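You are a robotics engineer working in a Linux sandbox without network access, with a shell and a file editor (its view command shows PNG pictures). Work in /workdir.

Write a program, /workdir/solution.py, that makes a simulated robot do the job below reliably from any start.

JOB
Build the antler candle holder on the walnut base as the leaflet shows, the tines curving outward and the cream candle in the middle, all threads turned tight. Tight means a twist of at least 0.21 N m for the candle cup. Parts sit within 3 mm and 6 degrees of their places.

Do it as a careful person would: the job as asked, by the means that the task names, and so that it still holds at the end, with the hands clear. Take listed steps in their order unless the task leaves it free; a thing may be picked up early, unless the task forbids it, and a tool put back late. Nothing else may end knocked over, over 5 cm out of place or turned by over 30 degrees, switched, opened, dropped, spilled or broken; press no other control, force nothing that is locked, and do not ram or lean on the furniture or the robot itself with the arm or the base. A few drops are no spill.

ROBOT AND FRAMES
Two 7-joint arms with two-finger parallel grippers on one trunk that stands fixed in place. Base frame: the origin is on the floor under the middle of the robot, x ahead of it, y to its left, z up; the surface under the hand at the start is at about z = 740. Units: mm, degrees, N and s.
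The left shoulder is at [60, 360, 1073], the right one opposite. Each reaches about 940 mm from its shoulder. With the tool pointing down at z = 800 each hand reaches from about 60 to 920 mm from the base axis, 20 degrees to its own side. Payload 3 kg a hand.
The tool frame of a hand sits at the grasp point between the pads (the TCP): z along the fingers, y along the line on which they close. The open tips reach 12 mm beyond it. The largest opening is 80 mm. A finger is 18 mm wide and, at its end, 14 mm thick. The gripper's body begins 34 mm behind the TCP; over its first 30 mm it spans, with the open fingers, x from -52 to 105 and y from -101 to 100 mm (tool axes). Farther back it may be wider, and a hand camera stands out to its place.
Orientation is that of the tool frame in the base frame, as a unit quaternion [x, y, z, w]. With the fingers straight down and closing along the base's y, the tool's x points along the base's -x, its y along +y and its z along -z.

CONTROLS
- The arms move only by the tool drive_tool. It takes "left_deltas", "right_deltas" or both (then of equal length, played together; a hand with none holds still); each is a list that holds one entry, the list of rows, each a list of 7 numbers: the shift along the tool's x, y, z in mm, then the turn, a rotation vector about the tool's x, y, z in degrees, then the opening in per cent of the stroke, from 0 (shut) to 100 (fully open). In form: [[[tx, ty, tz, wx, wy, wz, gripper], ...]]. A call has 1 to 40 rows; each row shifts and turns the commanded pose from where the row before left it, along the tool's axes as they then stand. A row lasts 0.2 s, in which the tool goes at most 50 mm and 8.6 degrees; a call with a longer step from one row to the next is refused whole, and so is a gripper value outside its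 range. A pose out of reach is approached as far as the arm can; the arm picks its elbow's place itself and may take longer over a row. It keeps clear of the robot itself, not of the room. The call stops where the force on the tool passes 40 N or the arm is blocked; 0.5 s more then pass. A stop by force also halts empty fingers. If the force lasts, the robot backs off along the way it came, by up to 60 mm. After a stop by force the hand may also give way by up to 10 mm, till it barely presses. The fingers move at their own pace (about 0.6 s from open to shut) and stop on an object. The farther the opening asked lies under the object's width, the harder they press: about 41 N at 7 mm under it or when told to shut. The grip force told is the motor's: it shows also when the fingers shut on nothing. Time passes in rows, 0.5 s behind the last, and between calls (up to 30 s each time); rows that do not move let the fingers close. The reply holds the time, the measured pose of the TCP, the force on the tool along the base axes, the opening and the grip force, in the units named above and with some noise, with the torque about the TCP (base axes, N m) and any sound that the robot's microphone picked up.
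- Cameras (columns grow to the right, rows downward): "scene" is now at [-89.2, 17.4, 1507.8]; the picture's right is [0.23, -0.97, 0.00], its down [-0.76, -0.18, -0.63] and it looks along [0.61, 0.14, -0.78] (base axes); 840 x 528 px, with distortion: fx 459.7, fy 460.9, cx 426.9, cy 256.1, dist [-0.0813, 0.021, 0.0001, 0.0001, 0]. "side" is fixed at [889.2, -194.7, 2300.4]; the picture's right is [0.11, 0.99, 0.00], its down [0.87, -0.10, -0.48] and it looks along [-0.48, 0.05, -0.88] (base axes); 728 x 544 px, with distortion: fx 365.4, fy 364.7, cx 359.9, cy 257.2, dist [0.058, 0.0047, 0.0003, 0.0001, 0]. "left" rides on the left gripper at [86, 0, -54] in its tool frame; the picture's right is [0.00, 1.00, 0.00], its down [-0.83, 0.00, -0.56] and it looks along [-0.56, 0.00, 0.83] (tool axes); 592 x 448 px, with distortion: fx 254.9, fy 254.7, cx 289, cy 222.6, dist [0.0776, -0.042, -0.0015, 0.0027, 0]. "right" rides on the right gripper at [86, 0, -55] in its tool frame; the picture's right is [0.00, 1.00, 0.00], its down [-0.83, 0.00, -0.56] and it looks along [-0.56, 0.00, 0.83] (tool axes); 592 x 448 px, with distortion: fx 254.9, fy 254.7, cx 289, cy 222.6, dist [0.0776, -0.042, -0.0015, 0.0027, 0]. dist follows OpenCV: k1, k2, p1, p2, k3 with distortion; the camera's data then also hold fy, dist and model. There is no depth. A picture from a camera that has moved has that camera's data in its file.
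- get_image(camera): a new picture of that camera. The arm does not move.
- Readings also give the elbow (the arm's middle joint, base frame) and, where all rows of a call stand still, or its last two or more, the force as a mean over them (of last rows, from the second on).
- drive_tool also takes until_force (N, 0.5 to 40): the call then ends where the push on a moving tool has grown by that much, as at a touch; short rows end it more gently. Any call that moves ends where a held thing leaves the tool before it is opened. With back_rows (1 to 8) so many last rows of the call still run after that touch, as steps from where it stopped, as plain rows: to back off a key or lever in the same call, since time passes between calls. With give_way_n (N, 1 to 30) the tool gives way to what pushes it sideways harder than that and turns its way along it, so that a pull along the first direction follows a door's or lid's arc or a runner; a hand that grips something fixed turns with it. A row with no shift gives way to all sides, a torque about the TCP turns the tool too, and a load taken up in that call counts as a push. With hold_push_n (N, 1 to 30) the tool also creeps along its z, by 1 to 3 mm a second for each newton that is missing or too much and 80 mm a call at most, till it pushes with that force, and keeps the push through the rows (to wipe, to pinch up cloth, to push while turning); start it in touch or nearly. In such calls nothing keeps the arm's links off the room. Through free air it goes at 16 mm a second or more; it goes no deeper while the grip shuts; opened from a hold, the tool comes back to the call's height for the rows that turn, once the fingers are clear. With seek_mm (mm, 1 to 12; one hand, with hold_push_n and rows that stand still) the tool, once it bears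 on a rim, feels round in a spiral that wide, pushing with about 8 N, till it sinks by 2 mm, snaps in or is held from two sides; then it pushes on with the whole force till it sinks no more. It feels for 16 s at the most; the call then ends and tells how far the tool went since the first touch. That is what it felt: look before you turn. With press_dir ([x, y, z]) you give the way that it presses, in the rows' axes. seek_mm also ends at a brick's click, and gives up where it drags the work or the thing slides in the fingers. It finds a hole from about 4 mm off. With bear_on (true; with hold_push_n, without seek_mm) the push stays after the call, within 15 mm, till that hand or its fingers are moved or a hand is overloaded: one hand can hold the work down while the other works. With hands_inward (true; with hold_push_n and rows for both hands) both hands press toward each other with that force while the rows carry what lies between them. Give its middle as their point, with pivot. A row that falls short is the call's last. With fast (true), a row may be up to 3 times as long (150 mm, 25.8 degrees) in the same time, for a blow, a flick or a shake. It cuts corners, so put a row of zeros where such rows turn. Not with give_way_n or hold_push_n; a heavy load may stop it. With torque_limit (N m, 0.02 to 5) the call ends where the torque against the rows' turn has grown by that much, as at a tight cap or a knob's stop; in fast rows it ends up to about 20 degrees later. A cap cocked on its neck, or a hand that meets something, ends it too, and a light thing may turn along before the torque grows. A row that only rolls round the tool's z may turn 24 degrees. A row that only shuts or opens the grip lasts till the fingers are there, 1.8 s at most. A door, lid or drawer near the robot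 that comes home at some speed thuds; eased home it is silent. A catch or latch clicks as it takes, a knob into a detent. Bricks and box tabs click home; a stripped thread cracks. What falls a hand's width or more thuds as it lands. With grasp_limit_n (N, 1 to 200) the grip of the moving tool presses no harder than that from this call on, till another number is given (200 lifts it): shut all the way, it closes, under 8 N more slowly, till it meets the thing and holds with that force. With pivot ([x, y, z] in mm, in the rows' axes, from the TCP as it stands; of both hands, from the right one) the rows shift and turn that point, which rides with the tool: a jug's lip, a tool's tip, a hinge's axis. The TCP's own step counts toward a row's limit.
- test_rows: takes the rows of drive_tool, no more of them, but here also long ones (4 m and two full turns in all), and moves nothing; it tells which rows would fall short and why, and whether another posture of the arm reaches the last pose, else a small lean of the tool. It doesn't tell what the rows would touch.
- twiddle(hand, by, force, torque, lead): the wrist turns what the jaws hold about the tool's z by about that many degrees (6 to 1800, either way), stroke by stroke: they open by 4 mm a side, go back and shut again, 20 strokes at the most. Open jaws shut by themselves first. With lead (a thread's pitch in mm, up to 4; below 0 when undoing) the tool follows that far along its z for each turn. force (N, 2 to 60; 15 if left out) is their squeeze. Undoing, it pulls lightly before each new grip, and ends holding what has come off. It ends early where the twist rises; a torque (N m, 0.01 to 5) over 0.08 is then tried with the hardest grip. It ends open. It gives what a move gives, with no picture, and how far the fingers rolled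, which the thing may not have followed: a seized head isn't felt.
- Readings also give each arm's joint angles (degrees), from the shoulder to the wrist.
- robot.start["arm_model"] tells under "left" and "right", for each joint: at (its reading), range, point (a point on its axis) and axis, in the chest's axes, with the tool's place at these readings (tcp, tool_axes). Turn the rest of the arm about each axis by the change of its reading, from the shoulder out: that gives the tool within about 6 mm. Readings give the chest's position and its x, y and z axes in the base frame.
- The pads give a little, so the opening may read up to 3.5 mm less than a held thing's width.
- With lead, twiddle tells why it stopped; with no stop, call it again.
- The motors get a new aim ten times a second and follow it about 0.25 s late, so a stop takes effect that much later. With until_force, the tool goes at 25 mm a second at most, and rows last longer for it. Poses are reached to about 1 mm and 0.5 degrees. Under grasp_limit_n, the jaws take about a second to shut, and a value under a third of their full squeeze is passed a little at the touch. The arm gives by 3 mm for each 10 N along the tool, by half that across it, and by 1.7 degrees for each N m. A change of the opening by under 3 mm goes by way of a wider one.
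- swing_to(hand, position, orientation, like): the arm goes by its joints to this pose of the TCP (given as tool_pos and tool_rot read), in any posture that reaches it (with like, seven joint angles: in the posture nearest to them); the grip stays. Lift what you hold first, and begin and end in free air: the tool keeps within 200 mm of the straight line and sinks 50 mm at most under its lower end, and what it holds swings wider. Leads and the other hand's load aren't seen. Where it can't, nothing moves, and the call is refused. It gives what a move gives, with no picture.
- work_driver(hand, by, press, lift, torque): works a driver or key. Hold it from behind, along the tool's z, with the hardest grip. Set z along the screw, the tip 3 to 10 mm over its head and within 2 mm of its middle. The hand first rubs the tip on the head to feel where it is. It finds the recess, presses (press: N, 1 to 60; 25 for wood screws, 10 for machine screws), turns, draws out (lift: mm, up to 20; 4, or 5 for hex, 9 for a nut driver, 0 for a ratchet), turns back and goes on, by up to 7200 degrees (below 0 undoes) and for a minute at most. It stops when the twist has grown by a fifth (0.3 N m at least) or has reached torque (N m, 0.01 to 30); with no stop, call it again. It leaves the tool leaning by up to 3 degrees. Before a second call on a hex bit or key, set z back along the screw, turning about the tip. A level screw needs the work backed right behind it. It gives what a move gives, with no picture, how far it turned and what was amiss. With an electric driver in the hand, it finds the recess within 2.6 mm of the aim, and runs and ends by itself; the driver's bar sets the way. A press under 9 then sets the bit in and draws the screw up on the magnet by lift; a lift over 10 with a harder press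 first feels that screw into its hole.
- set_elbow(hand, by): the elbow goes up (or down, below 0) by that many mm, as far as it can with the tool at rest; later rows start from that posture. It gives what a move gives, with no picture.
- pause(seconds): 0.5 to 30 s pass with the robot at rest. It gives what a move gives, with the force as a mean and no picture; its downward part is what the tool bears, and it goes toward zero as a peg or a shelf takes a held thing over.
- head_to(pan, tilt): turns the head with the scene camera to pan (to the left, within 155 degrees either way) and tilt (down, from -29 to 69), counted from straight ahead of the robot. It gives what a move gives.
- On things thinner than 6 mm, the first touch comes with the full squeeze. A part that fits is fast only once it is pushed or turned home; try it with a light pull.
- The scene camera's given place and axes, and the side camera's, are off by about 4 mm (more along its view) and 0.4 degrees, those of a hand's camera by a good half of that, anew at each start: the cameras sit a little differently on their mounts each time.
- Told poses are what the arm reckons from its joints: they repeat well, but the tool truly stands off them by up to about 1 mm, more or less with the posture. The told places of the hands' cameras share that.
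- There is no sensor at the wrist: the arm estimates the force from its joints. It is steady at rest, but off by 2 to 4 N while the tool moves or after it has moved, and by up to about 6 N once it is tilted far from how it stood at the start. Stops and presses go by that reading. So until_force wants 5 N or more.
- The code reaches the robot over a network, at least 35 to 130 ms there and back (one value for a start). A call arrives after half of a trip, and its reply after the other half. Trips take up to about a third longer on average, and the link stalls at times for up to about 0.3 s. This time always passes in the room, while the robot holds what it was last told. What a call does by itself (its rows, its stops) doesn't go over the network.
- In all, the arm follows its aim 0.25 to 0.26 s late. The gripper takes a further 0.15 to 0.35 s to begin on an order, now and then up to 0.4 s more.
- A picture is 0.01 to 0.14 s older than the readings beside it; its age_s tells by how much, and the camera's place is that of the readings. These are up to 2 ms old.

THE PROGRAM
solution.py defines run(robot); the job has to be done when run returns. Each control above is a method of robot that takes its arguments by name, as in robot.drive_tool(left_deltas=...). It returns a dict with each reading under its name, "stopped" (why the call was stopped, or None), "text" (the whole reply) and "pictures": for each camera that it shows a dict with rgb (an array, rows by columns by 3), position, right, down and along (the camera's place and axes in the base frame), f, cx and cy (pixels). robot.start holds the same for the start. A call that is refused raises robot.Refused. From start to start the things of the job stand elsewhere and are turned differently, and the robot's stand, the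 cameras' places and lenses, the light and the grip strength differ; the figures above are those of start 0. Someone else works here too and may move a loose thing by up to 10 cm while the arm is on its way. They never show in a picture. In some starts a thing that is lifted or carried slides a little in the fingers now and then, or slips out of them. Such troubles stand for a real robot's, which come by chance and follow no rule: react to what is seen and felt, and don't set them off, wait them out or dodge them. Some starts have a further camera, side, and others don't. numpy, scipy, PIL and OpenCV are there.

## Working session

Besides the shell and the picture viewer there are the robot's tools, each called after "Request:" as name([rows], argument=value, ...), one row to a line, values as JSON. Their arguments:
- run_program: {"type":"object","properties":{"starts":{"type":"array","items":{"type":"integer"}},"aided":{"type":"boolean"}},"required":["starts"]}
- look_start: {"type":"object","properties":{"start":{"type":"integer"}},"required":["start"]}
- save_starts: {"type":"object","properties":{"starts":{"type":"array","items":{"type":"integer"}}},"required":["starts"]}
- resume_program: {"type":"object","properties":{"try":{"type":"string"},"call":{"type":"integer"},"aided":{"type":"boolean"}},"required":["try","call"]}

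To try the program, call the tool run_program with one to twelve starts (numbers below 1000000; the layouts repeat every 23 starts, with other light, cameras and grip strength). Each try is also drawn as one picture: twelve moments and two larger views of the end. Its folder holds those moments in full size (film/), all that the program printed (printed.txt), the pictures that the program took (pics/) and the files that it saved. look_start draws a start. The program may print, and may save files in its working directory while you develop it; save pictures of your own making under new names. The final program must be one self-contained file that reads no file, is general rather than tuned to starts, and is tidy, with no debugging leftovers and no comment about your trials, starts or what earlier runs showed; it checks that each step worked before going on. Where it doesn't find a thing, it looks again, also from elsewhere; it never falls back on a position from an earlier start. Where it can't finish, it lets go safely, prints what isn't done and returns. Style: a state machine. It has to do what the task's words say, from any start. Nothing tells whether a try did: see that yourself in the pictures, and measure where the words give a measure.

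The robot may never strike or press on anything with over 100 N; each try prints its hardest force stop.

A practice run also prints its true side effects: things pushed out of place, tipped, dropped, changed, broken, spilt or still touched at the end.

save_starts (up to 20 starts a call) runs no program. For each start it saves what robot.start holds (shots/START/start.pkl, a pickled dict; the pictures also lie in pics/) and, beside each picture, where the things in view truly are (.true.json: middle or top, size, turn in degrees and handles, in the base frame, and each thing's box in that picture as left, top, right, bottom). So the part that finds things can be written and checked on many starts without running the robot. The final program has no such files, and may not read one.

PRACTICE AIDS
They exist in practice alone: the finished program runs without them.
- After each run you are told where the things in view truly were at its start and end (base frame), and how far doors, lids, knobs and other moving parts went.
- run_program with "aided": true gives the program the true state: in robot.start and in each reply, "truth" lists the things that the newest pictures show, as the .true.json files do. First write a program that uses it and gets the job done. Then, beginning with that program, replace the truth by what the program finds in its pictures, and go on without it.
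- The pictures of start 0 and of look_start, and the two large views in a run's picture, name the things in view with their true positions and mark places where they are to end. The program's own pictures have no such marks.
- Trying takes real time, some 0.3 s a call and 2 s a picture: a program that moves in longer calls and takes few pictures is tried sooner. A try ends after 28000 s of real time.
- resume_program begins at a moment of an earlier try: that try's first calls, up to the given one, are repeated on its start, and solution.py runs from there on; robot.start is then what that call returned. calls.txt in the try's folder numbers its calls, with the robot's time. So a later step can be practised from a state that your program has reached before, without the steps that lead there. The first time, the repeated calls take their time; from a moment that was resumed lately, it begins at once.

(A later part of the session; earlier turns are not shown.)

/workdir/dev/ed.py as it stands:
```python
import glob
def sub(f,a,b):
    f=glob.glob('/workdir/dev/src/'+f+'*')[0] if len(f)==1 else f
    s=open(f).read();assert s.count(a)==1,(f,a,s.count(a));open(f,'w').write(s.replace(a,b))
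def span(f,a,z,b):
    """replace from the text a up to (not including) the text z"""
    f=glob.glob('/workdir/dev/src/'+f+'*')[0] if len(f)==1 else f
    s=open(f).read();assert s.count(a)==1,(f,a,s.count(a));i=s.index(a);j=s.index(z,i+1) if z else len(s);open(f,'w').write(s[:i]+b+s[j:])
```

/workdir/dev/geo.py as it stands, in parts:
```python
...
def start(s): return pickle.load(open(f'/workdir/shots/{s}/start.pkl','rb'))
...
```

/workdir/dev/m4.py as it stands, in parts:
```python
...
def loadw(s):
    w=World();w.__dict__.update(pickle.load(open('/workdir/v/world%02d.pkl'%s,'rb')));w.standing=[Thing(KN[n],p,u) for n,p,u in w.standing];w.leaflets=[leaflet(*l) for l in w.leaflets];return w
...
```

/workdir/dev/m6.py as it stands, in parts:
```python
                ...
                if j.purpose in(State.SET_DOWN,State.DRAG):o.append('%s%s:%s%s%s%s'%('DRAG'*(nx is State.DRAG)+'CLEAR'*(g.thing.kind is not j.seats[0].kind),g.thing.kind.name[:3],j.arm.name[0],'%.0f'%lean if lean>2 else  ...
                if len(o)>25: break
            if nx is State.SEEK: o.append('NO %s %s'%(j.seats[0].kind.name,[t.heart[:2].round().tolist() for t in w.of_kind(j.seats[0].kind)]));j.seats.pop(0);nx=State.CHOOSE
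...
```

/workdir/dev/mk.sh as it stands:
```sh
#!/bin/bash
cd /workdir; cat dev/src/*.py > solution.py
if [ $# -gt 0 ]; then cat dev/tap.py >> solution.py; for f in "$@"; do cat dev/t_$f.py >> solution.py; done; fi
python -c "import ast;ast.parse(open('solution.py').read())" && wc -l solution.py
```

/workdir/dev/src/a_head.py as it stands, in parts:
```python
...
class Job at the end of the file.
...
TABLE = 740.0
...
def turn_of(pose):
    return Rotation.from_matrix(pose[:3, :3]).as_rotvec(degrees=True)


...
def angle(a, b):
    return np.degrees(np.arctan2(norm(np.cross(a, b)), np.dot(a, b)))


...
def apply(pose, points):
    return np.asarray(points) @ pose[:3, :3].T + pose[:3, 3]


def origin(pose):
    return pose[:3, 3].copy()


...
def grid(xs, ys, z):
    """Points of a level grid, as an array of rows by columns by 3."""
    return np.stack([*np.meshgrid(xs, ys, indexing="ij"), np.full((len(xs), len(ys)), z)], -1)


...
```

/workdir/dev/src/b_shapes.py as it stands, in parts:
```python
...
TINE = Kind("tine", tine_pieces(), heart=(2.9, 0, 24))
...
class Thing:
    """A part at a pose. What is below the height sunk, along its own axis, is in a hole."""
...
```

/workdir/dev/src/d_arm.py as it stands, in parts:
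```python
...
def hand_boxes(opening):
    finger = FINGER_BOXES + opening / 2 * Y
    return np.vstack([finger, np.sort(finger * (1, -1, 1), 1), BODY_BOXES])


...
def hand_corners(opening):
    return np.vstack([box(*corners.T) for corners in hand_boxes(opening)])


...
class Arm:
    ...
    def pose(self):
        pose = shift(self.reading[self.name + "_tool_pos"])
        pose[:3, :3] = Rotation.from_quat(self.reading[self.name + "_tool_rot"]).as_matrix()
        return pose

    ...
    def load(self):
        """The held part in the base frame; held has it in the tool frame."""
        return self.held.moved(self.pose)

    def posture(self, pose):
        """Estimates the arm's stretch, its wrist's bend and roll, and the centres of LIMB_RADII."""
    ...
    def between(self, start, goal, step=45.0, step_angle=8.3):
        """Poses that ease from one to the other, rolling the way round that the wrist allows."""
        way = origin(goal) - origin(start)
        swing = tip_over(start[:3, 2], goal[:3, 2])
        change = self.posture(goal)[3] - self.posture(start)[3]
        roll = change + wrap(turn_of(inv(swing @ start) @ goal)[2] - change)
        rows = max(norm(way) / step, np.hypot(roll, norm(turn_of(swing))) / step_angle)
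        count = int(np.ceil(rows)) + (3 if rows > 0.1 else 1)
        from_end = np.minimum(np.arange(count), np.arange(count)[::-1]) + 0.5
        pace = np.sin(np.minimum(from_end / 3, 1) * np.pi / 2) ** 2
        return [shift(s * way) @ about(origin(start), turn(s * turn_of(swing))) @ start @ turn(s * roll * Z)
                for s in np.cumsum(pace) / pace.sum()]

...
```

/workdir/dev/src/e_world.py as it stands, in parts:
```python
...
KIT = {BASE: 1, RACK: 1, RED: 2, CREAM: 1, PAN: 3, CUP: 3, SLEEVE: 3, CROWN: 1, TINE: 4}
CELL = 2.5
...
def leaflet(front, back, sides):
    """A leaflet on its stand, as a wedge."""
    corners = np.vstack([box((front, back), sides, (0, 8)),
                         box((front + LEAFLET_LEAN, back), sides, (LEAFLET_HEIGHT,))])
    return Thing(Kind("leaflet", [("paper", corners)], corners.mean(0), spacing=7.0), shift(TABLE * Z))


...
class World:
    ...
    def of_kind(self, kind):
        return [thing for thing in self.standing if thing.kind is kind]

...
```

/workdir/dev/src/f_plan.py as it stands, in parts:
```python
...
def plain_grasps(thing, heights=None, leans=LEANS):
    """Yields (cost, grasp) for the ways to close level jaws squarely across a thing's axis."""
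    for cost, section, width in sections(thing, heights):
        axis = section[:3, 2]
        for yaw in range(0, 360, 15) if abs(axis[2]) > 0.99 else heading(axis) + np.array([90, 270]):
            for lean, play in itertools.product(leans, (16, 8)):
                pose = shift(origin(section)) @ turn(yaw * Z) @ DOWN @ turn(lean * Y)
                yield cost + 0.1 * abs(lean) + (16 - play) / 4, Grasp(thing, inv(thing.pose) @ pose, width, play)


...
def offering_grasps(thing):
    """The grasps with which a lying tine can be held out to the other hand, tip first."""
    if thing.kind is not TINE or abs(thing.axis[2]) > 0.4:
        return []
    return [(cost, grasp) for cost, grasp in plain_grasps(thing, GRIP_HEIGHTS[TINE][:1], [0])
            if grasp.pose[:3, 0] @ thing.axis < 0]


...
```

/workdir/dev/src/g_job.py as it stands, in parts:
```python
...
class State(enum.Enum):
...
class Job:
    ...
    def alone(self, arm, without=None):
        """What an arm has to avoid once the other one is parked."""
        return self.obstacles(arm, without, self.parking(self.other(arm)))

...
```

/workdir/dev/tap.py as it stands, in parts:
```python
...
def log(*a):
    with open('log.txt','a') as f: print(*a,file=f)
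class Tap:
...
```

View /workdir/start0/pics/000_scene.png

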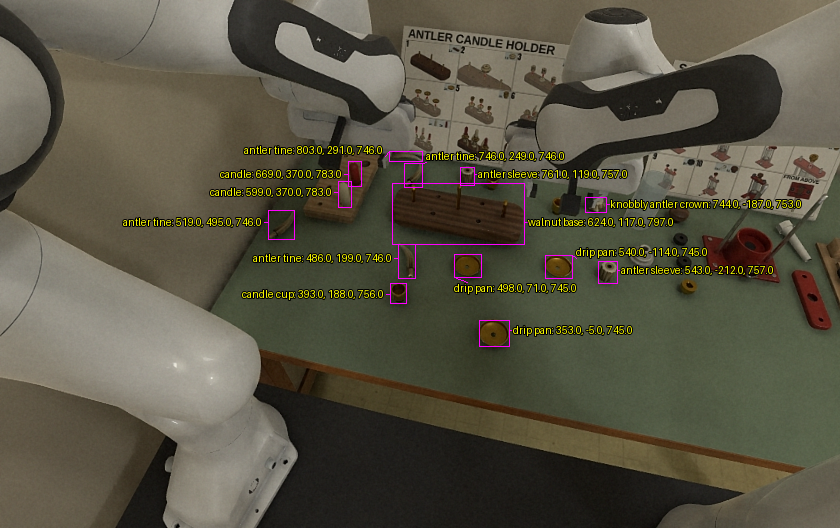

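```bash
cd /workdir/dev; python - <<'E'
from ed import *
sub('d','self.posture(goal)[3] - self.posture(start)[3]','self.posture(goal)[2] - self.posture(start)[2]')
E
(timeout 550 python m6.py 0 1 2 3 4 5 6 7 8 9 10 2>&1 | tail -20 > /tmp/o1 &  timeout 550 python m6.py 11 12 13 14 15 16 17 18 19 20 21 2>&1 | tail -20 > /tmp/o2; wait); cat /tmp/o1 /tmp/o2
```

```text
0 sim 591 cpu 29 {'CHOO': 23} cro:r sle:r16o9 tin:l4o7 tin:r4o9 tin:r4o9 tin:r4o9 tin:r4o9 tin:r4o9 tin:r4o9 tin:r4o9 tin:r4o9 tin:r4o9 tin:r4o9 tin:r4o9 tin:r4o9 tin:r4o9 tin:r4o9 tin:r4o9 tin:r4o9 tin:r4o9 tin:r4o9 tin:r4o9 tin:r4o9 tin:r4o9 tin:r4o9 tin:r4o9
1 sim 580 cpu 31 {'CHOO': 25} cro:r15 NO pan [[920.0, -180.0]] tin:r6o8 tin:ro7 tin:ro7 tin:ro7 tin:ro7 tin:ro7 tin:ro7 tin:ro7 tin:ro7 tin:ro7 tin:ro7 tin:ro7 tin:ro7 tin:ro7 tin:ro7 tin:ro7 tin:ro7 tin:ro7 tin:ro7 tin:ro7 tin:ro7 tin:ro7 tin:ro7 tin:ro7
2 sim 601 cpu 46 {'CHOO': 37} pan:r cup:r tin:l4o9 tin:l4o8 tin:l4o8 tin:l4o8 tin:l4o8 tin:l4o8 tin:l4o8 tin:l4o8 tin:l4o8 tin:l4o8 tin:l4o8 tin:l4o8 tin:l4o8 tin:l4o8 tin:l4o8 tin:l4o8 tin:l4o8 tin:l4o8 tin:l4o8 tin:l4o8 tin:l4o8 tin:l4o8 tin:l4o8 tin:l4o8
3 sim 620 cpu 44 {'CHOO': 35} sle:r15 pan:r15 tin:lo9 tin:l2o8 tin:l2o8 tin:l2o8 tin:l2o8 tin:l2o8 tin:l2o8 tin:l2o8 tin:l2o8 tin:l2o8 tin:l2o8 tin:l2o8 tin:l2o8 tin:l2o8 tin:l2o8 tin:l2o8 tin:l2o8 tin:l2o8 tin:l2o8 tin:l2o8 tin:l2o8 tin:l2o8 tin:l2o8 tin:l2o8
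4 sim 647 cpu 34 {'CHOO': 25} cro:r15 sle:r20o15 cup:r30 tin:l4o7 tin:ro7 tin:r4o8 tin:r4o8 tin:r4o8 tin:r4o8 tin:r4o8 tin:r4o8 tin:r4o8 tin:r4o8 tin:r4o8 tin:r4o8 tin:r4o8 tin:r4o8 tin:r4o8 tin:r4o8 tin:r4o8 tin:r4o8 tin:r4o8 tin:r4o8 tin:r4o8 tin:r4o8 tin:r4o8
5 sim 610 cpu 42 {'CHOO': 35} sle:r cup:r15 tin:l34o9 tin:ro9 tin:ro9 tin:ro9 tin:ro9 tin:ro9 tin:ro9 tin:ro9 tin:ro9 tin:ro9 tin:ro9 tin:ro9 tin:ro9 tin:ro9 tin:ro9 tin:ro9 tin:ro9 tin:ro9 tin:ro9 tin:ro9 tin:ro9 tin:ro9 tin:ro9 tin:ro9
6 sim 585 cpu 31 {'CHOO': 25} cro:r sle:r NO pan [[839.0, -161.0]] tin:ro9 tin:r4o9 tin:r4o9 tin:r4o9 tin:r4o9 tin:r4o9 tin:r4o9 tin:r4o9 tin:r4o9 tin:r4o9 tin:r4o9 tin:r4o9 tin:r4o9 tin:r4o9 tin:r4o9 tin:r4o9 tin:r4o9 tin:r4o9 tin:r4o9 tin:r4o9 tin:r4o9 tin:r4o9 tin:r4o9
7 sim 585 cpu 30 {'CHOO': 23} tin:r6o8 tin:ro7 tin:ro7 tin:ro7 tin:ro7 tin:ro7 tin:ro7 tin:ro7 tin:ro7 tin:ro7 tin:ro7 tin:ro7 tin:ro7 tin:ro7 tin:ro7 tin:ro7 tin:ro7 tin:ro7 tin:ro7 tin:ro7 tin:ro7 tin:ro7 tin:ro7 tin:ro7 tin:ro7 tin:ro7
8 sim 621 cpu 27 {'CHOO': 20} sle:r15 pan:r pan:r15 tin:l12o10 tin:r4o8 tin:r4o8 tin:r4o8 tin:r4o8 tin:r4o8 tin:r4o8 tin:r4o8 tin:r4o8 tin:r4o8 tin:r4o8 tin:r4o8 tin:r4o8 tin:r4o8 tin:r4o8 tin:r4o8 tin:r4o8 tin:r4o8 tin:r4o8 tin:r4o8 tin:r4o8 tin:r4o8 tin:r4o8
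9 sim 581 cpu 22 {'CHOO': 17} tin:l6o10 tin:r4o9 tin:r4o9 tin:r4o9 tin:r4o9 tin:r4o9 tin:r4o9 tin:r4o9 tin:r4o9 tin:r4o9 tin:r4o9 tin:r4o9 tin:r4o9 tin:r4o9 tin:r4o9 tin:r4o9 tin:r4o9 tin:r4o9 tin:r4o9 tin:r4o9 tin:r4o9 tin:r4o9 tin:r4o9 tin:r4o9 tin:r4o9 tin:r4o9
10 sim 613 cpu 27 {'CHOO': 20} cup:r tin:l4o7 tin:r4o8 tin:r4o8 tin:r4o8 tin:r4o8 tin:r4o8 tin:r4o8 tin:r4o8 tin:r4o8 tin:r4o8 tin:r4o8 tin:r4o8 tin:r4o8 tin:r4o8 tin:r4o8 tin:r4o8 tin:r4o8 tin:r4o8 tin:r4o8 tin:r4o8 tin:r4o8 tin:r4o8 tin:r4o8 tin:r4o8 tin:r4o8
11 sim 596 cpu 28 {'CHOO': 20} tin:l9o8 tin:ro9 tin:ro9 tin:ro9 tin:ro9 tin:ro9 tin:ro9 tin:ro9 tin:ro9 tin:ro9 tin:ro9 tin:ro9 tin:ro9 tin:ro9 tin:ro9 tin:ro9 tin:ro9 tin:ro9 tin:ro9 tin:ro9 tin:ro9 tin:ro9 tin:ro9 tin:ro9 tin:ro9 tin:ro9
12 sim 628 cpu 42 {'CHOO': 33} cro:r pan:r cup:l39o11g5 tin:l4o9 tin:r4o9 tin:r4o9 tin:r4o9 tin:r4o9 tin:r4o9 tin:r4o9 tin:r4o9 tin:r4o9 tin:r4o9 tin:r4o9 tin:r4o9 tin:r4o9 tin:r4o9 tin:r4o9 tin:r4o9 tin:r4o9 tin:r4o9 tin:r4o9 tin:r4o9 tin:r4o9 tin:r4o9 tin:r4o9
13 sim 615 cpu 50 {'CHOO': 41} cro:r sle:r pan:r9o8g4 tin:l9o8 tin:ro7 tin:ro7 tin:ro7 tin:ro7 tin:ro7 tin:ro7 tin:ro7 tin:ro7 tin:ro7 tin:ro7 tin:ro7 tin:ro7 tin:ro7 tin:ro7 tin:ro7 tin:ro7 tin:ro7 tin:ro7 tin:ro7 tin:ro7 tin:ro7 tin:ro7
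14 sim 603 cpu 34 {'CHOO': 23} cro:r15 tin:lo7 tin:ro9 tin:ro9 tin:ro9 tin:ro9 tin:ro9 tin:ro9 tin:ro9 tin:ro9 tin:ro9 tin:ro9 tin:ro9 tin:ro9 tin:ro9 tin:ro9 tin:ro9 tin:ro9 tin:ro9 tin:ro9 tin:ro9 tin:ro9 tin:ro9 tin:ro9 tin:ro9 tin:ro9
15 sim 302 cpu 9 {} sle:r DRAGpan:r30 pan:r tin:l FAIL SET_DOWN tine there is no free place for the tine
16 sim 643 cpu 49 {'CHOO': 37} cro:r15 sle:r pan:r15 cup:r tin:ro7 tin:r4o8 tin:r4o8 tin:r4o8 tin:r4o8 tin:r4o8 tin:r4o8 tin:r4o8 tin:r4o8 tin:r4o8 tin:r4o8 tin:r4o8 tin:r4o8 tin:r4o8 tin:r4o8 tin:r4o8 tin:r4o8 tin:r4o8 tin:r4o8 tin:r4o8 tin:r4o8 tin:r4o8
17 sim 605 cpu 27 {'CHOO': 20} cro:r15 sle:r30 sle:r55o7 tin:l8o10 tin:l2o8 tin:l2o8 tin:l2o8 tin:l2o8 tin:l2o8 tin:l2o8 tin:l2o8 tin:l2o8 tin:l2o8 tin:l2o8 tin:l2o8 tin:l2o8 tin:l2o8 tin:l2o8 tin:l2o8 tin:l2o8 tin:l2o8 tin:l2o8 tin:l2o8 tin:l2o8 tin:l2o8 tin:l2o8
18 sim 625 cpu 28 {'CHOO': 20} sle:r17o12g4 pan:r pan:r15 tin:l7o9 tin:ro9 tin:ro9 tin:ro9 tin:ro9 tin:ro9 tin:ro9 tin:ro9 tin:ro9 tin:ro9 tin:ro9 tin:ro9 tin:ro9 tin:ro9 tin:ro9 tin:ro9 tin:ro9 tin:ro9 tin:ro9 tin:ro9 tin:ro9 tin:ro9 tin:ro9
19 sim 603 cpu 33 {'CHOO': 25} sle:l45 tin:l4o10 tin:r4o8 tin:r4o8 tin:r4o8 tin:r4o8 tin:r4o8 tin:r4o8 tin:r4o8 tin:r4o8 tin:r4o8 tin:r4o8 tin:r4o8 tin:r4o8 tin:r4o8 tin:r4o8 tin:r4o8 tin:r4o8 tin:r4o8 tin:r4o8 tin:r4o8 tin:r4o8 tin:r4o8 tin:r4o8 tin:r4o8 tin:r4o8
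20 sim 621 cpu 30 {'CHOO': 22} sle:r sle:r15 cup:r58g4 tin:l7o8 tin:r4o9 tin:r4o9 tin:r4o9 tin:r4o9 tin:r4o9 tin:r4o9 tin:r4o9 tin:r4o9 tin:r4o9 tin:r4o9 tin:r4o9 tin:r4o9 tin:r4o9 tin:r4o9 tin:r4o9 tin:r4o9 tin:r4o9 tin:r4o9 tin:r4o9 tin:r4o9 tin:r4o9 tin:r4o9
21 sim 613 cpu 27 {'CHOO': 19} cro:r49o10g2 sle:l15 cup:r tin:l9o8 tin:ro9 tin:ro9 tin:ro9 tin:ro9 tin:ro9 tin:ro9 tin:ro9 tin:ro9 tin:ro9 tin:ro9 tin:ro9 tin:ro9 tin:ro9 tin:ro9 tin:ro9 tin:ro9 tin:ro9 tin:ro9 tin:ro9 tin:ro9 tin:ro9 tin:ro9
```

```bash
cd /workdir/dev; cat > why.py <<'E'
from m4 import *
class R0:
    def __init__(s,st):s.start=st
def why(ob,p,op):
    c=apply(p,hand_corners(round(op)));st,b,r,L=ob.arm.posture(p)
    own=apply(inv(p),ob.points);D=np.array([norm(own-own.clip(l,h),axis=1) for l,h in hand_boxes(op)]);i,k=np.unravel_index(D.argmin(),D.shape)
    return 'st %.0f bend %.0f roll %.0f | z %.1f body %.0f wall %.0f limbwall %.0f limb %.0f box%d %.0f %s'%(st,b,r,c[:,2].min()-740,c[-72:,2].min()-740,(ob.walls-c[:,:2]).min(),((ob.walls-L[:,:2]).min(1)-LIMB_RADII).min(),(ob.tree.query(L)[0]-LIMB_RADII).min(),i,D.min(),ob.points[k].round())
def job(s):
    j=Job(R0(start(s)));j.world=loadw(s);return j
E
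cat > m7.py <<'E'
from why import *
j=job(0);w=j.world
for t in w.of_kind(TINE):
    print(t.heart,t.axis)
    for c,g in offering_grasps(t): print(c,g.flaw,g.opening,origin(inv(g.pose)@t.pose@g.hold),why(j.alone(j.right,t),g.pose,g.opening))
E
python m7.py
```

```text
[484.   188.17 749.31] [ 0.98  0.2  -0.01]
0.0 inf 118.84817165874564 [ 0.  -0.   3.6] st 605 bend 37 roll 134 | z 1.5 body 48 wall 263 limbwall 321 limb 111 box7 1 [397. 173. 770.]
2.0 inf 110.84817165874564 [ 0.  -0.   3.6] st 605 bend 37 roll 134 | z 1.5 body 48 wall 263 limbwall 321 limb 111 box7 1 [397. 173. 770.]
[511.47 487.04 750.9 ] [ 0.88 -0.48 -0.02]
0.0 inf 118.8825908370639 [ 0.   -0.    2.09] st 878 bend 70 roll -178 | z 1.5 body 48 wall -42 limbwall 13 limb -31 box0 0 [560. 454. 746.]
2.0 inf 110.8825908370639 [ 0.   -0.    2.09] st 878 bend 70 roll -178 | z 1.5 body 48 wall -42 limbwall 13 limb -31 box2 0 [560. 454. 762.]
[809.13 296.45 749.34] [ 0.45 -0.89 -0.  ]
0.0 inf 122.30610305616104 [0.   0.   3.64] st 921 bend 71 roll 25 | z 1.5 body 48 wall 139 limbwall 182 limb 55 box0 0 [776. 367. 750.]
2.0 inf 114.30610305616104 [0.   0.   3.64] st 921 bend 71 roll 25 | z 1.5 body 48 wall 139 limbwall 182 limb 55 box0 0 [776. 359. 750.]
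[739.12 240.74 749.82] [ 0.89 -0.45 -0.02]
0.0 inf 118.86791431790033 [ 0.   -0.    3.08] st 820 bend 70 roll -200 | z 1.5 body 48 wall 204 limbwall 260 limb 75 box7 4 [650. 261. 771.]
2.0 inf 110.86791431790033 [ 0.   -0.    3.08] st 820 bend 70 roll -200 | z 1.5 body 48 wall 204 limbwall 260 limb 75 box7 4 [650. 261. 771.]
```

```bash
cd /workdir/dev; python - <<'E'
from ed import *
sub('f','np.array([90, 270])','np.array([0, 180])')
sub('m6.py','len(o)>25','len(o)>14')
E
(timeout 550 python m6.py 0 1 2 3 4 5 6 7 8 9 10 2>&1 | tail -20 > /tmp/o1 &  timeout 550 python m6.py 11 12 13 14 15 16 17 18 19 20 21 2>&1 | tail -20 > /tmp/o2; wait); cat /tmp/o1 /tmp/o2
```

```text
0 sim 639 cpu 24 {'CHOO': 11} cro:r sle:r16o9 tin:l tin:l32o17 tin:l16o17 red:l38o8
1 sim 561 cpu 23 {'CHOO': 15} cro:r15 NO pan [[920.0, -180.0]] tin:r tin:l7o18 tin:l4o44
2 sim 283 cpu 6 {} pan:r cup:r FAIL PICK tine the right arm has no free way
3 sim 665 cpu 19 {} sle:r15 pan:r15 tin:l tin:l15 tin:l10o15 tin:l22o20
4 sim 553 cpu 23 {'CHOO': 15} cro:r15 sle:r20o15 cup:r30 CLEARred:l CLEARred:l NO tine [[912.0, 411.0]] NO tine [[912.0, 411.0]]
5 sim 662 cpu 31 {'CHOO': 23} sle:r cup:r15 tin:l34o9 tin:l15o11 tin:l11o7g6 tin:l16o43
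6 sim 633 cpu 34 {'CHOO': 25} cro:r sle:r NO pan [[839.0, -161.0]] tin:l tin:l15o27 tin:l35o36
7 sim 616 cpu 21 {'CHOO': 10} tin:lg4 tin:l18o7 tin:l9o11 tin:l16o54g5
8 sim 641 cpu 38 {'CHOO': 25} sle:r15 pan:r pan:r15 tin:l tin:l tin:l15o19g5 CLEARcre:l CLEARred:l NO tine [[603.0, 516.0]]
9 sim 438 cpu 11 {} tin:l tin:l NO tine [] NO tine []
10 sim 656 cpu 29 {'CHOO': 15} cup:r tin:l tin:l15 tin:l17o10 tin:l7o31g4
11 sim 562 cpu 28 {'CHOO': 13} tin:l tin:l11o30 NO tine [[679.0, 626.0]] red:l37o8
12 sim 669 cpu 42 {'CHOO': 29} cro:r pan:r cup:l39o11g5 tin:l tin:l15g5 tin:l19o14g2 CLEARred:l CLEARred:l CLEARcre:l NO tine [[731.0, 531.0]]
13 sim 663 cpu 17 {} cro:r sle:r pan:r9o8g4 tin:l tin:l12o11g5 tin:l4o45
14 sim 577 cpu 12 {} cro:r15 tin:l14o9 tin:l9o28 NO tine [] red:l15
15 sim 296 cpu 6 {} sle:r DRAGpan:r30 pan:r tin:r45 FAIL PICK tine the right arm has no free way
16 sim 696 cpu 17 {} cro:r15 sle:r pan:r15 cup:r tin:l15 tin:l14o9 tin:l11o11g5
17 sim 666 cpu 18 {} cro:r15 sle:r30 sle:r55o7 tin:l tin:lg3 tin:l45g4 tin:l32o31g3
18 sim 682 cpu 34 {'CHOO': 20} sle:r17o12g4 pan:r pan:r15 tin:l tin:l17o35g5 tin:l27o40 tin:l34o50g2
19 sim 642 cpu 55 {'CHOO': 35} sle:l45 tin:l tin:l15 tin:l15o45g4 CLEARred:l CLEARred:l CLEARcre:l NO tine [[813.0, 610.0]]
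20 sim 596 cpu 16 {} sle:r sle:r15 cup:r58g4 tin:l tin:l30 tin:l21o12 NO tine []
21 sim 512 cpu 19 {'CHOO': 11} cro:r49o10g2 sle:l15 cup:r tin:l tin:l15 NO tine [[904.0, 560.0]] NO tine [[904.0, 560.0]]
```

```bash
cd /workdir/dev; cat > t_full.py <<'E'

import json,sys
KN={k.name:k for k in KIT}
def pack(t): return t and (t.kind.name,t.pose,t.sunk)
def unpack(t): return t and Thing(KN[t[0]],t[1],t[2])
def snap(j,state):
    w=dict(j.world.__dict__);w['standing']=[pack(t) for t in w['standing']];w['built']=[pack(t) for t in w['built']]
    w['leaflets']=[(t.kind.corners[:,0].min(),j.world.back,(t.kind.corners[:,1].min(),t.kind.corners[:,1].max())) for t in w['leaflets']];w['places']=w['places'] if w['places'] is None else w['places'][[0,-1],[0,-1]]
    return dict(w=w,n=len(j.seats),state=state,arms=[(a.mount,a.table_tone,a.camera_offsets[:],pack(a.held),a.held_width,a.opening,a.aim) for a in(j.left,j.right)])
def unsnap(j,S):
    w=j.world;w.__dict__.update(S['w']);w.standing=[unpack(t) for t in w.standing];w.built=[unpack(t) for t in w.built];w.leaflets=[leaflet(*l) for l in w.leaflets]
    a,b=w.places;w.places=grid(np.arange(a[0],b[0]+1,CELL),np.arange(a[1],b[1]+1,CELL),TABLE)
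    j.seats=j.seats[len(j.seats)-S['n']:]
    for a,x in zip((j.left,j.right),S['arms']): a.mount,a.table_tone,a.camera_offsets,h,a.held_width,a.opening,a.aim=x;a.held=unpack(h)
def spy(name):
    f=globals()[name]
    def g(thing,*a,**k):
        p=thing.pose.copy();h=thing.heart;r=f(thing,*a,**k)
        if sys._getframe(1).f_code.co_name not in('search','locate'): log('   ',name,thing.kind.name,'%.2f'%r,'at',thing.heart,'moved',thing.heart-h,'turn',turn_of(thing.pose@inv(p)))
        return r
    globals()[name]=g
spy('fit');spy('locate')
class Quit(BaseException):pass
def run(robot):
    cfg=json.load(open('/workdir/dev/cfg.json'));S=None
    if 'arm_model' not in robot.start or robot.start['t']>0:
        st,rec=pickle.load(open(cfg['from']+'/rec.pkl','rb'));S=pickle.load(open(cfg['from']+'/snaps.pkl','rb'))[cfg['call']]
    robot=Tap(robot)
    if S: robot.start=robot.last={**st,**[r for n,k,r in rec[:cfg['call']] if n!='get_image'][-1]};robot.n=cfg['call'];robot.rec=rec[:cfg['call']]
    j=Job(robot);snaps={};t00=time.time()
    if cfg.get('only'): j.seats=[s for i,s in enumerate(j.seats) if i in cfg['only']]
    if S: unsnap(j,S);j.wake=lambda:State[S['state']]
    def wrap_state(name):
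        f=getattr(j,name)
        def g():
            log('==',name,'left',len(j.seats),j.seats[0].kind.name if j.seats else '','call',robot.n,'real %.0f'%(time.time()-t00))
            if name in('choose','mount','hand_over','screw','finish','seek','recover','set_down','inspect'): snaps[robot.n]=snap(j,name.upper())
            if name=='recover' and len(j.setbacks)>=cfg.get('most',99) or os.path.exists('/workdir/dev/STOP'): raise Quit
            try: nx=f()
            except Exception as e: log('!!',repr(e));print('call',robot.n,end=' ');raise
            if name=='choose' and nx.name in('PICK','DRAG'):
                g=j.grasp;log('    chose',g.thing.kind.name,g.thing.heart,j.arm.name,j.purpose.name,'lean %.0f open %.0f'%(angle(g.pose[:3,2],-Z),g.opening))
            return nx
        setattr(j,name,g)
    for s in State:
        if s is not State.END: wrap_state(s.name.lower())
    try: j.run()
    except Quit: print('quit, left',len(j.seats))
    except Exception: print(traceback.format_exc()[-900:])
    print('real %.0f'%(time.time()-t00))
    pickle.dump((robot.start if not S else st,robot.rec),open('rec.pkl','wb'));pickle.dump(snaps,open('snaps.pkl','wb'))
E
echo '{"only":[0,1,4,7,10,11,14],"most":2}' > cfg.json; ./mk.sh full
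```

```text
1760 solution.py
```

Request:
run_program(starts=[10,3], aided=true)

```text
start 10: the program ran to its end; ended at 423 s after 266 calls; force stops 0; side effects: none; picture: runs/013_start10/film.png
truly, at the start (base frame, mm): walnut base middle [618.0, 165.0, 797.0], turned -91.0 degrees; knobbly antler crown middle [699.0, -100.0, 753.0], turned -26.0 degrees; antler sleeve middle [567.0, -48.0, 757.0], turned -110.0 degrees; drip pan middle [614.0, -160.0, 745.0], turned -18.0 degrees; candle middle [669.0, 420.0, 783.0], turned 90.0 degrees; antler sleeve middle [715.0, -22.0, 757.0], turned 32.0 degrees; drip pan middle [475.0, -47.0, 745.0], turned 30.0 degrees; candle middle [599.0, 420.0, 783.0], turned 90.0 degrees; antler sleeve middle [718.0, 49.0, 757.0], turned 4.0 degrees; drip pan middle [499.0, 168.0, 745.0], turned 161.0 degrees; candle middle [739.0, 420.0, 783.0], turned 90.0 degrees; antler tine middle [494.0, 338.0, 746.0], turned 91.0 degrees; antler tine middle [696.0, 546.0, 746.0], turned 88.0 degrees; antler tine middle [733.0, 318.0, 746.0], turned 13.0 degrees; antler tine middle [797.0, 351.0, 746.0], turned -47.0 degrees; candle cup middle [729.0, 185.0, 756.0], turned -169.0 degrees
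truly, at the end (base frame, mm): walnut base middle [639.0, 167.0, 797.0], turned -99.0 degrees; knobbly antler crown middle [639.0, 167.0, 793.0], turned -93.0 degrees; antler sleeve middle [624.0, 68.0, 797.0], turned 92.0 degrees; drip pan middle [614.0, -160.0, 745.0], turned -18.0 degrees; candle middle [669.0, 420.0, 783.0], turned 90.0 degrees; antler sleeve middle [715.0, -22.0, 757.0], turned 32.0 degrees; drip pan middle [623.0, 68.0, 819.0], turned 22.0 degrees; candle middle [599.0, 420.0, 783.0], turned 90.0 degrees; antler sleeve middle [707.0, 78.0, 755.0], turned 21.0 degrees; drip pan middle [499.0, 168.0, 745.0], turned 161.0 degrees; candle middle [739.0, 420.0, 783.0], turned 90.0 degrees; antler tine middle [494.0, 338.0, 746.0], turned 91.0 degrees; antler tine middle [696.0, 546.0, 746.0], turned 88.0 degrees; antler tine middle [733.0, 318.0, 746.0], turned 13.0 degrees; antler tine middle [797.0, 351.0, 746.0], turned -47.0 degrees; candle cup middle [624.0, 68.0, 833.0], turned 126.0 degrees
call 60 PICK: the sleeve slipped out of the fingers
call 266 SCREW: the cup does not come tight
quit, left 4
real 791

start 3: the program ran to its end; ended at 349 s after 223 calls; force stops 1, the hardest at 40 N; side effects: none; picture: runs/013_start3/film.png
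truly, at the start (base frame, mm): walnut base middle [624.0, 117.0, 797.0], turned -90.0 degrees; knobbly antler crown middle [632.0, -181.0, 753.0], turned -26.0 degrees; antler sleeve middle [512.0, 17.0, 757.0], turned -47.0 degrees; drip pan middle [488.0, -91.0, 745.0], turned -134.0 degrees; candle middle [616.0, 334.0, 783.0], turned 90.0 degrees; antler sleeve middle [746.0, -24.0, 757.0], turned -48.0 degrees; drip pan middle [800.0, -137.0, 745.0], turned -104.0 degrees; candle middle [546.0, 334.0, 783.0], turned 90.0 degrees; antler sleeve middle [717.0, -210.0, 757.0], turned -113.0 degrees; drip pan middle [697.0, -102.0, 745.0], turned 168.0 degrees; candle middle [741.0, 277.0, 778.0], turned -160.0 degrees; antler tine middle [459.0, 477.0, 746.0], turned -101.0 degrees; antler tine middle [530.0, 243.0, 746.0], turned -144.0 degrees; antler tine middle [864.0, 428.0, 746.0], turned -51.0 degrees; antler tine middle [726.0, 497.0, 746.0], turned -11.0 degrees; candle cup middle [765.0, 118.0, 756.0], turned -73.0 degrees
truly, at the end (base frame, mm): walnut base middle [640.0, 116.0, 797.0], turned -98.0 degrees; knobbly antler crown middle [640.0, 115.0, 793.0], turned 73.0 degrees; antler sleeve middle [625.0, 17.0, 797.0], turned -85.0 degrees; drip pan middle [625.0, 17.0, 819.0], turned -143.0 degrees; candle middle [616.0, 334.0, 783.0], turned 90.0 degrees; antler sleeve middle [746.0, -24.0, 757.0], turned -48.0 degrees; drip pan middle [800.0, -137.0, 745.0], turned -104.0 degrees; candle middle [546.0, 334.0, 783.0], turned 90.0 degrees; antler sleeve middle [717.0, -210.0, 757.0], turned -113.0 degrees; drip pan middle [697.0, -102.0, 745.0], turned 168.0 degrees; candle middle [741.0, 277.0, 778.0], turned -160.0 degrees; antler tine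 middle [459.0, 477.0, 746.0], turned -101.0 degrees; antler tine middle [530.0, 243.0, 746.0], turned -144.0 degrees; antler tine middle [864.0, 428.0, 746.0], turned -51.0 degrees; candle cup middle [625.0, 17.0, 833.0], turned -126.0 degrees; candle cup middle [503.0, 131.0, 756.0], turned -138.0 degrees
call 222 SCREW: the cup does not come tight
call 223 SURVEY: the left arm has no free way
quit, left 4
real 811
```

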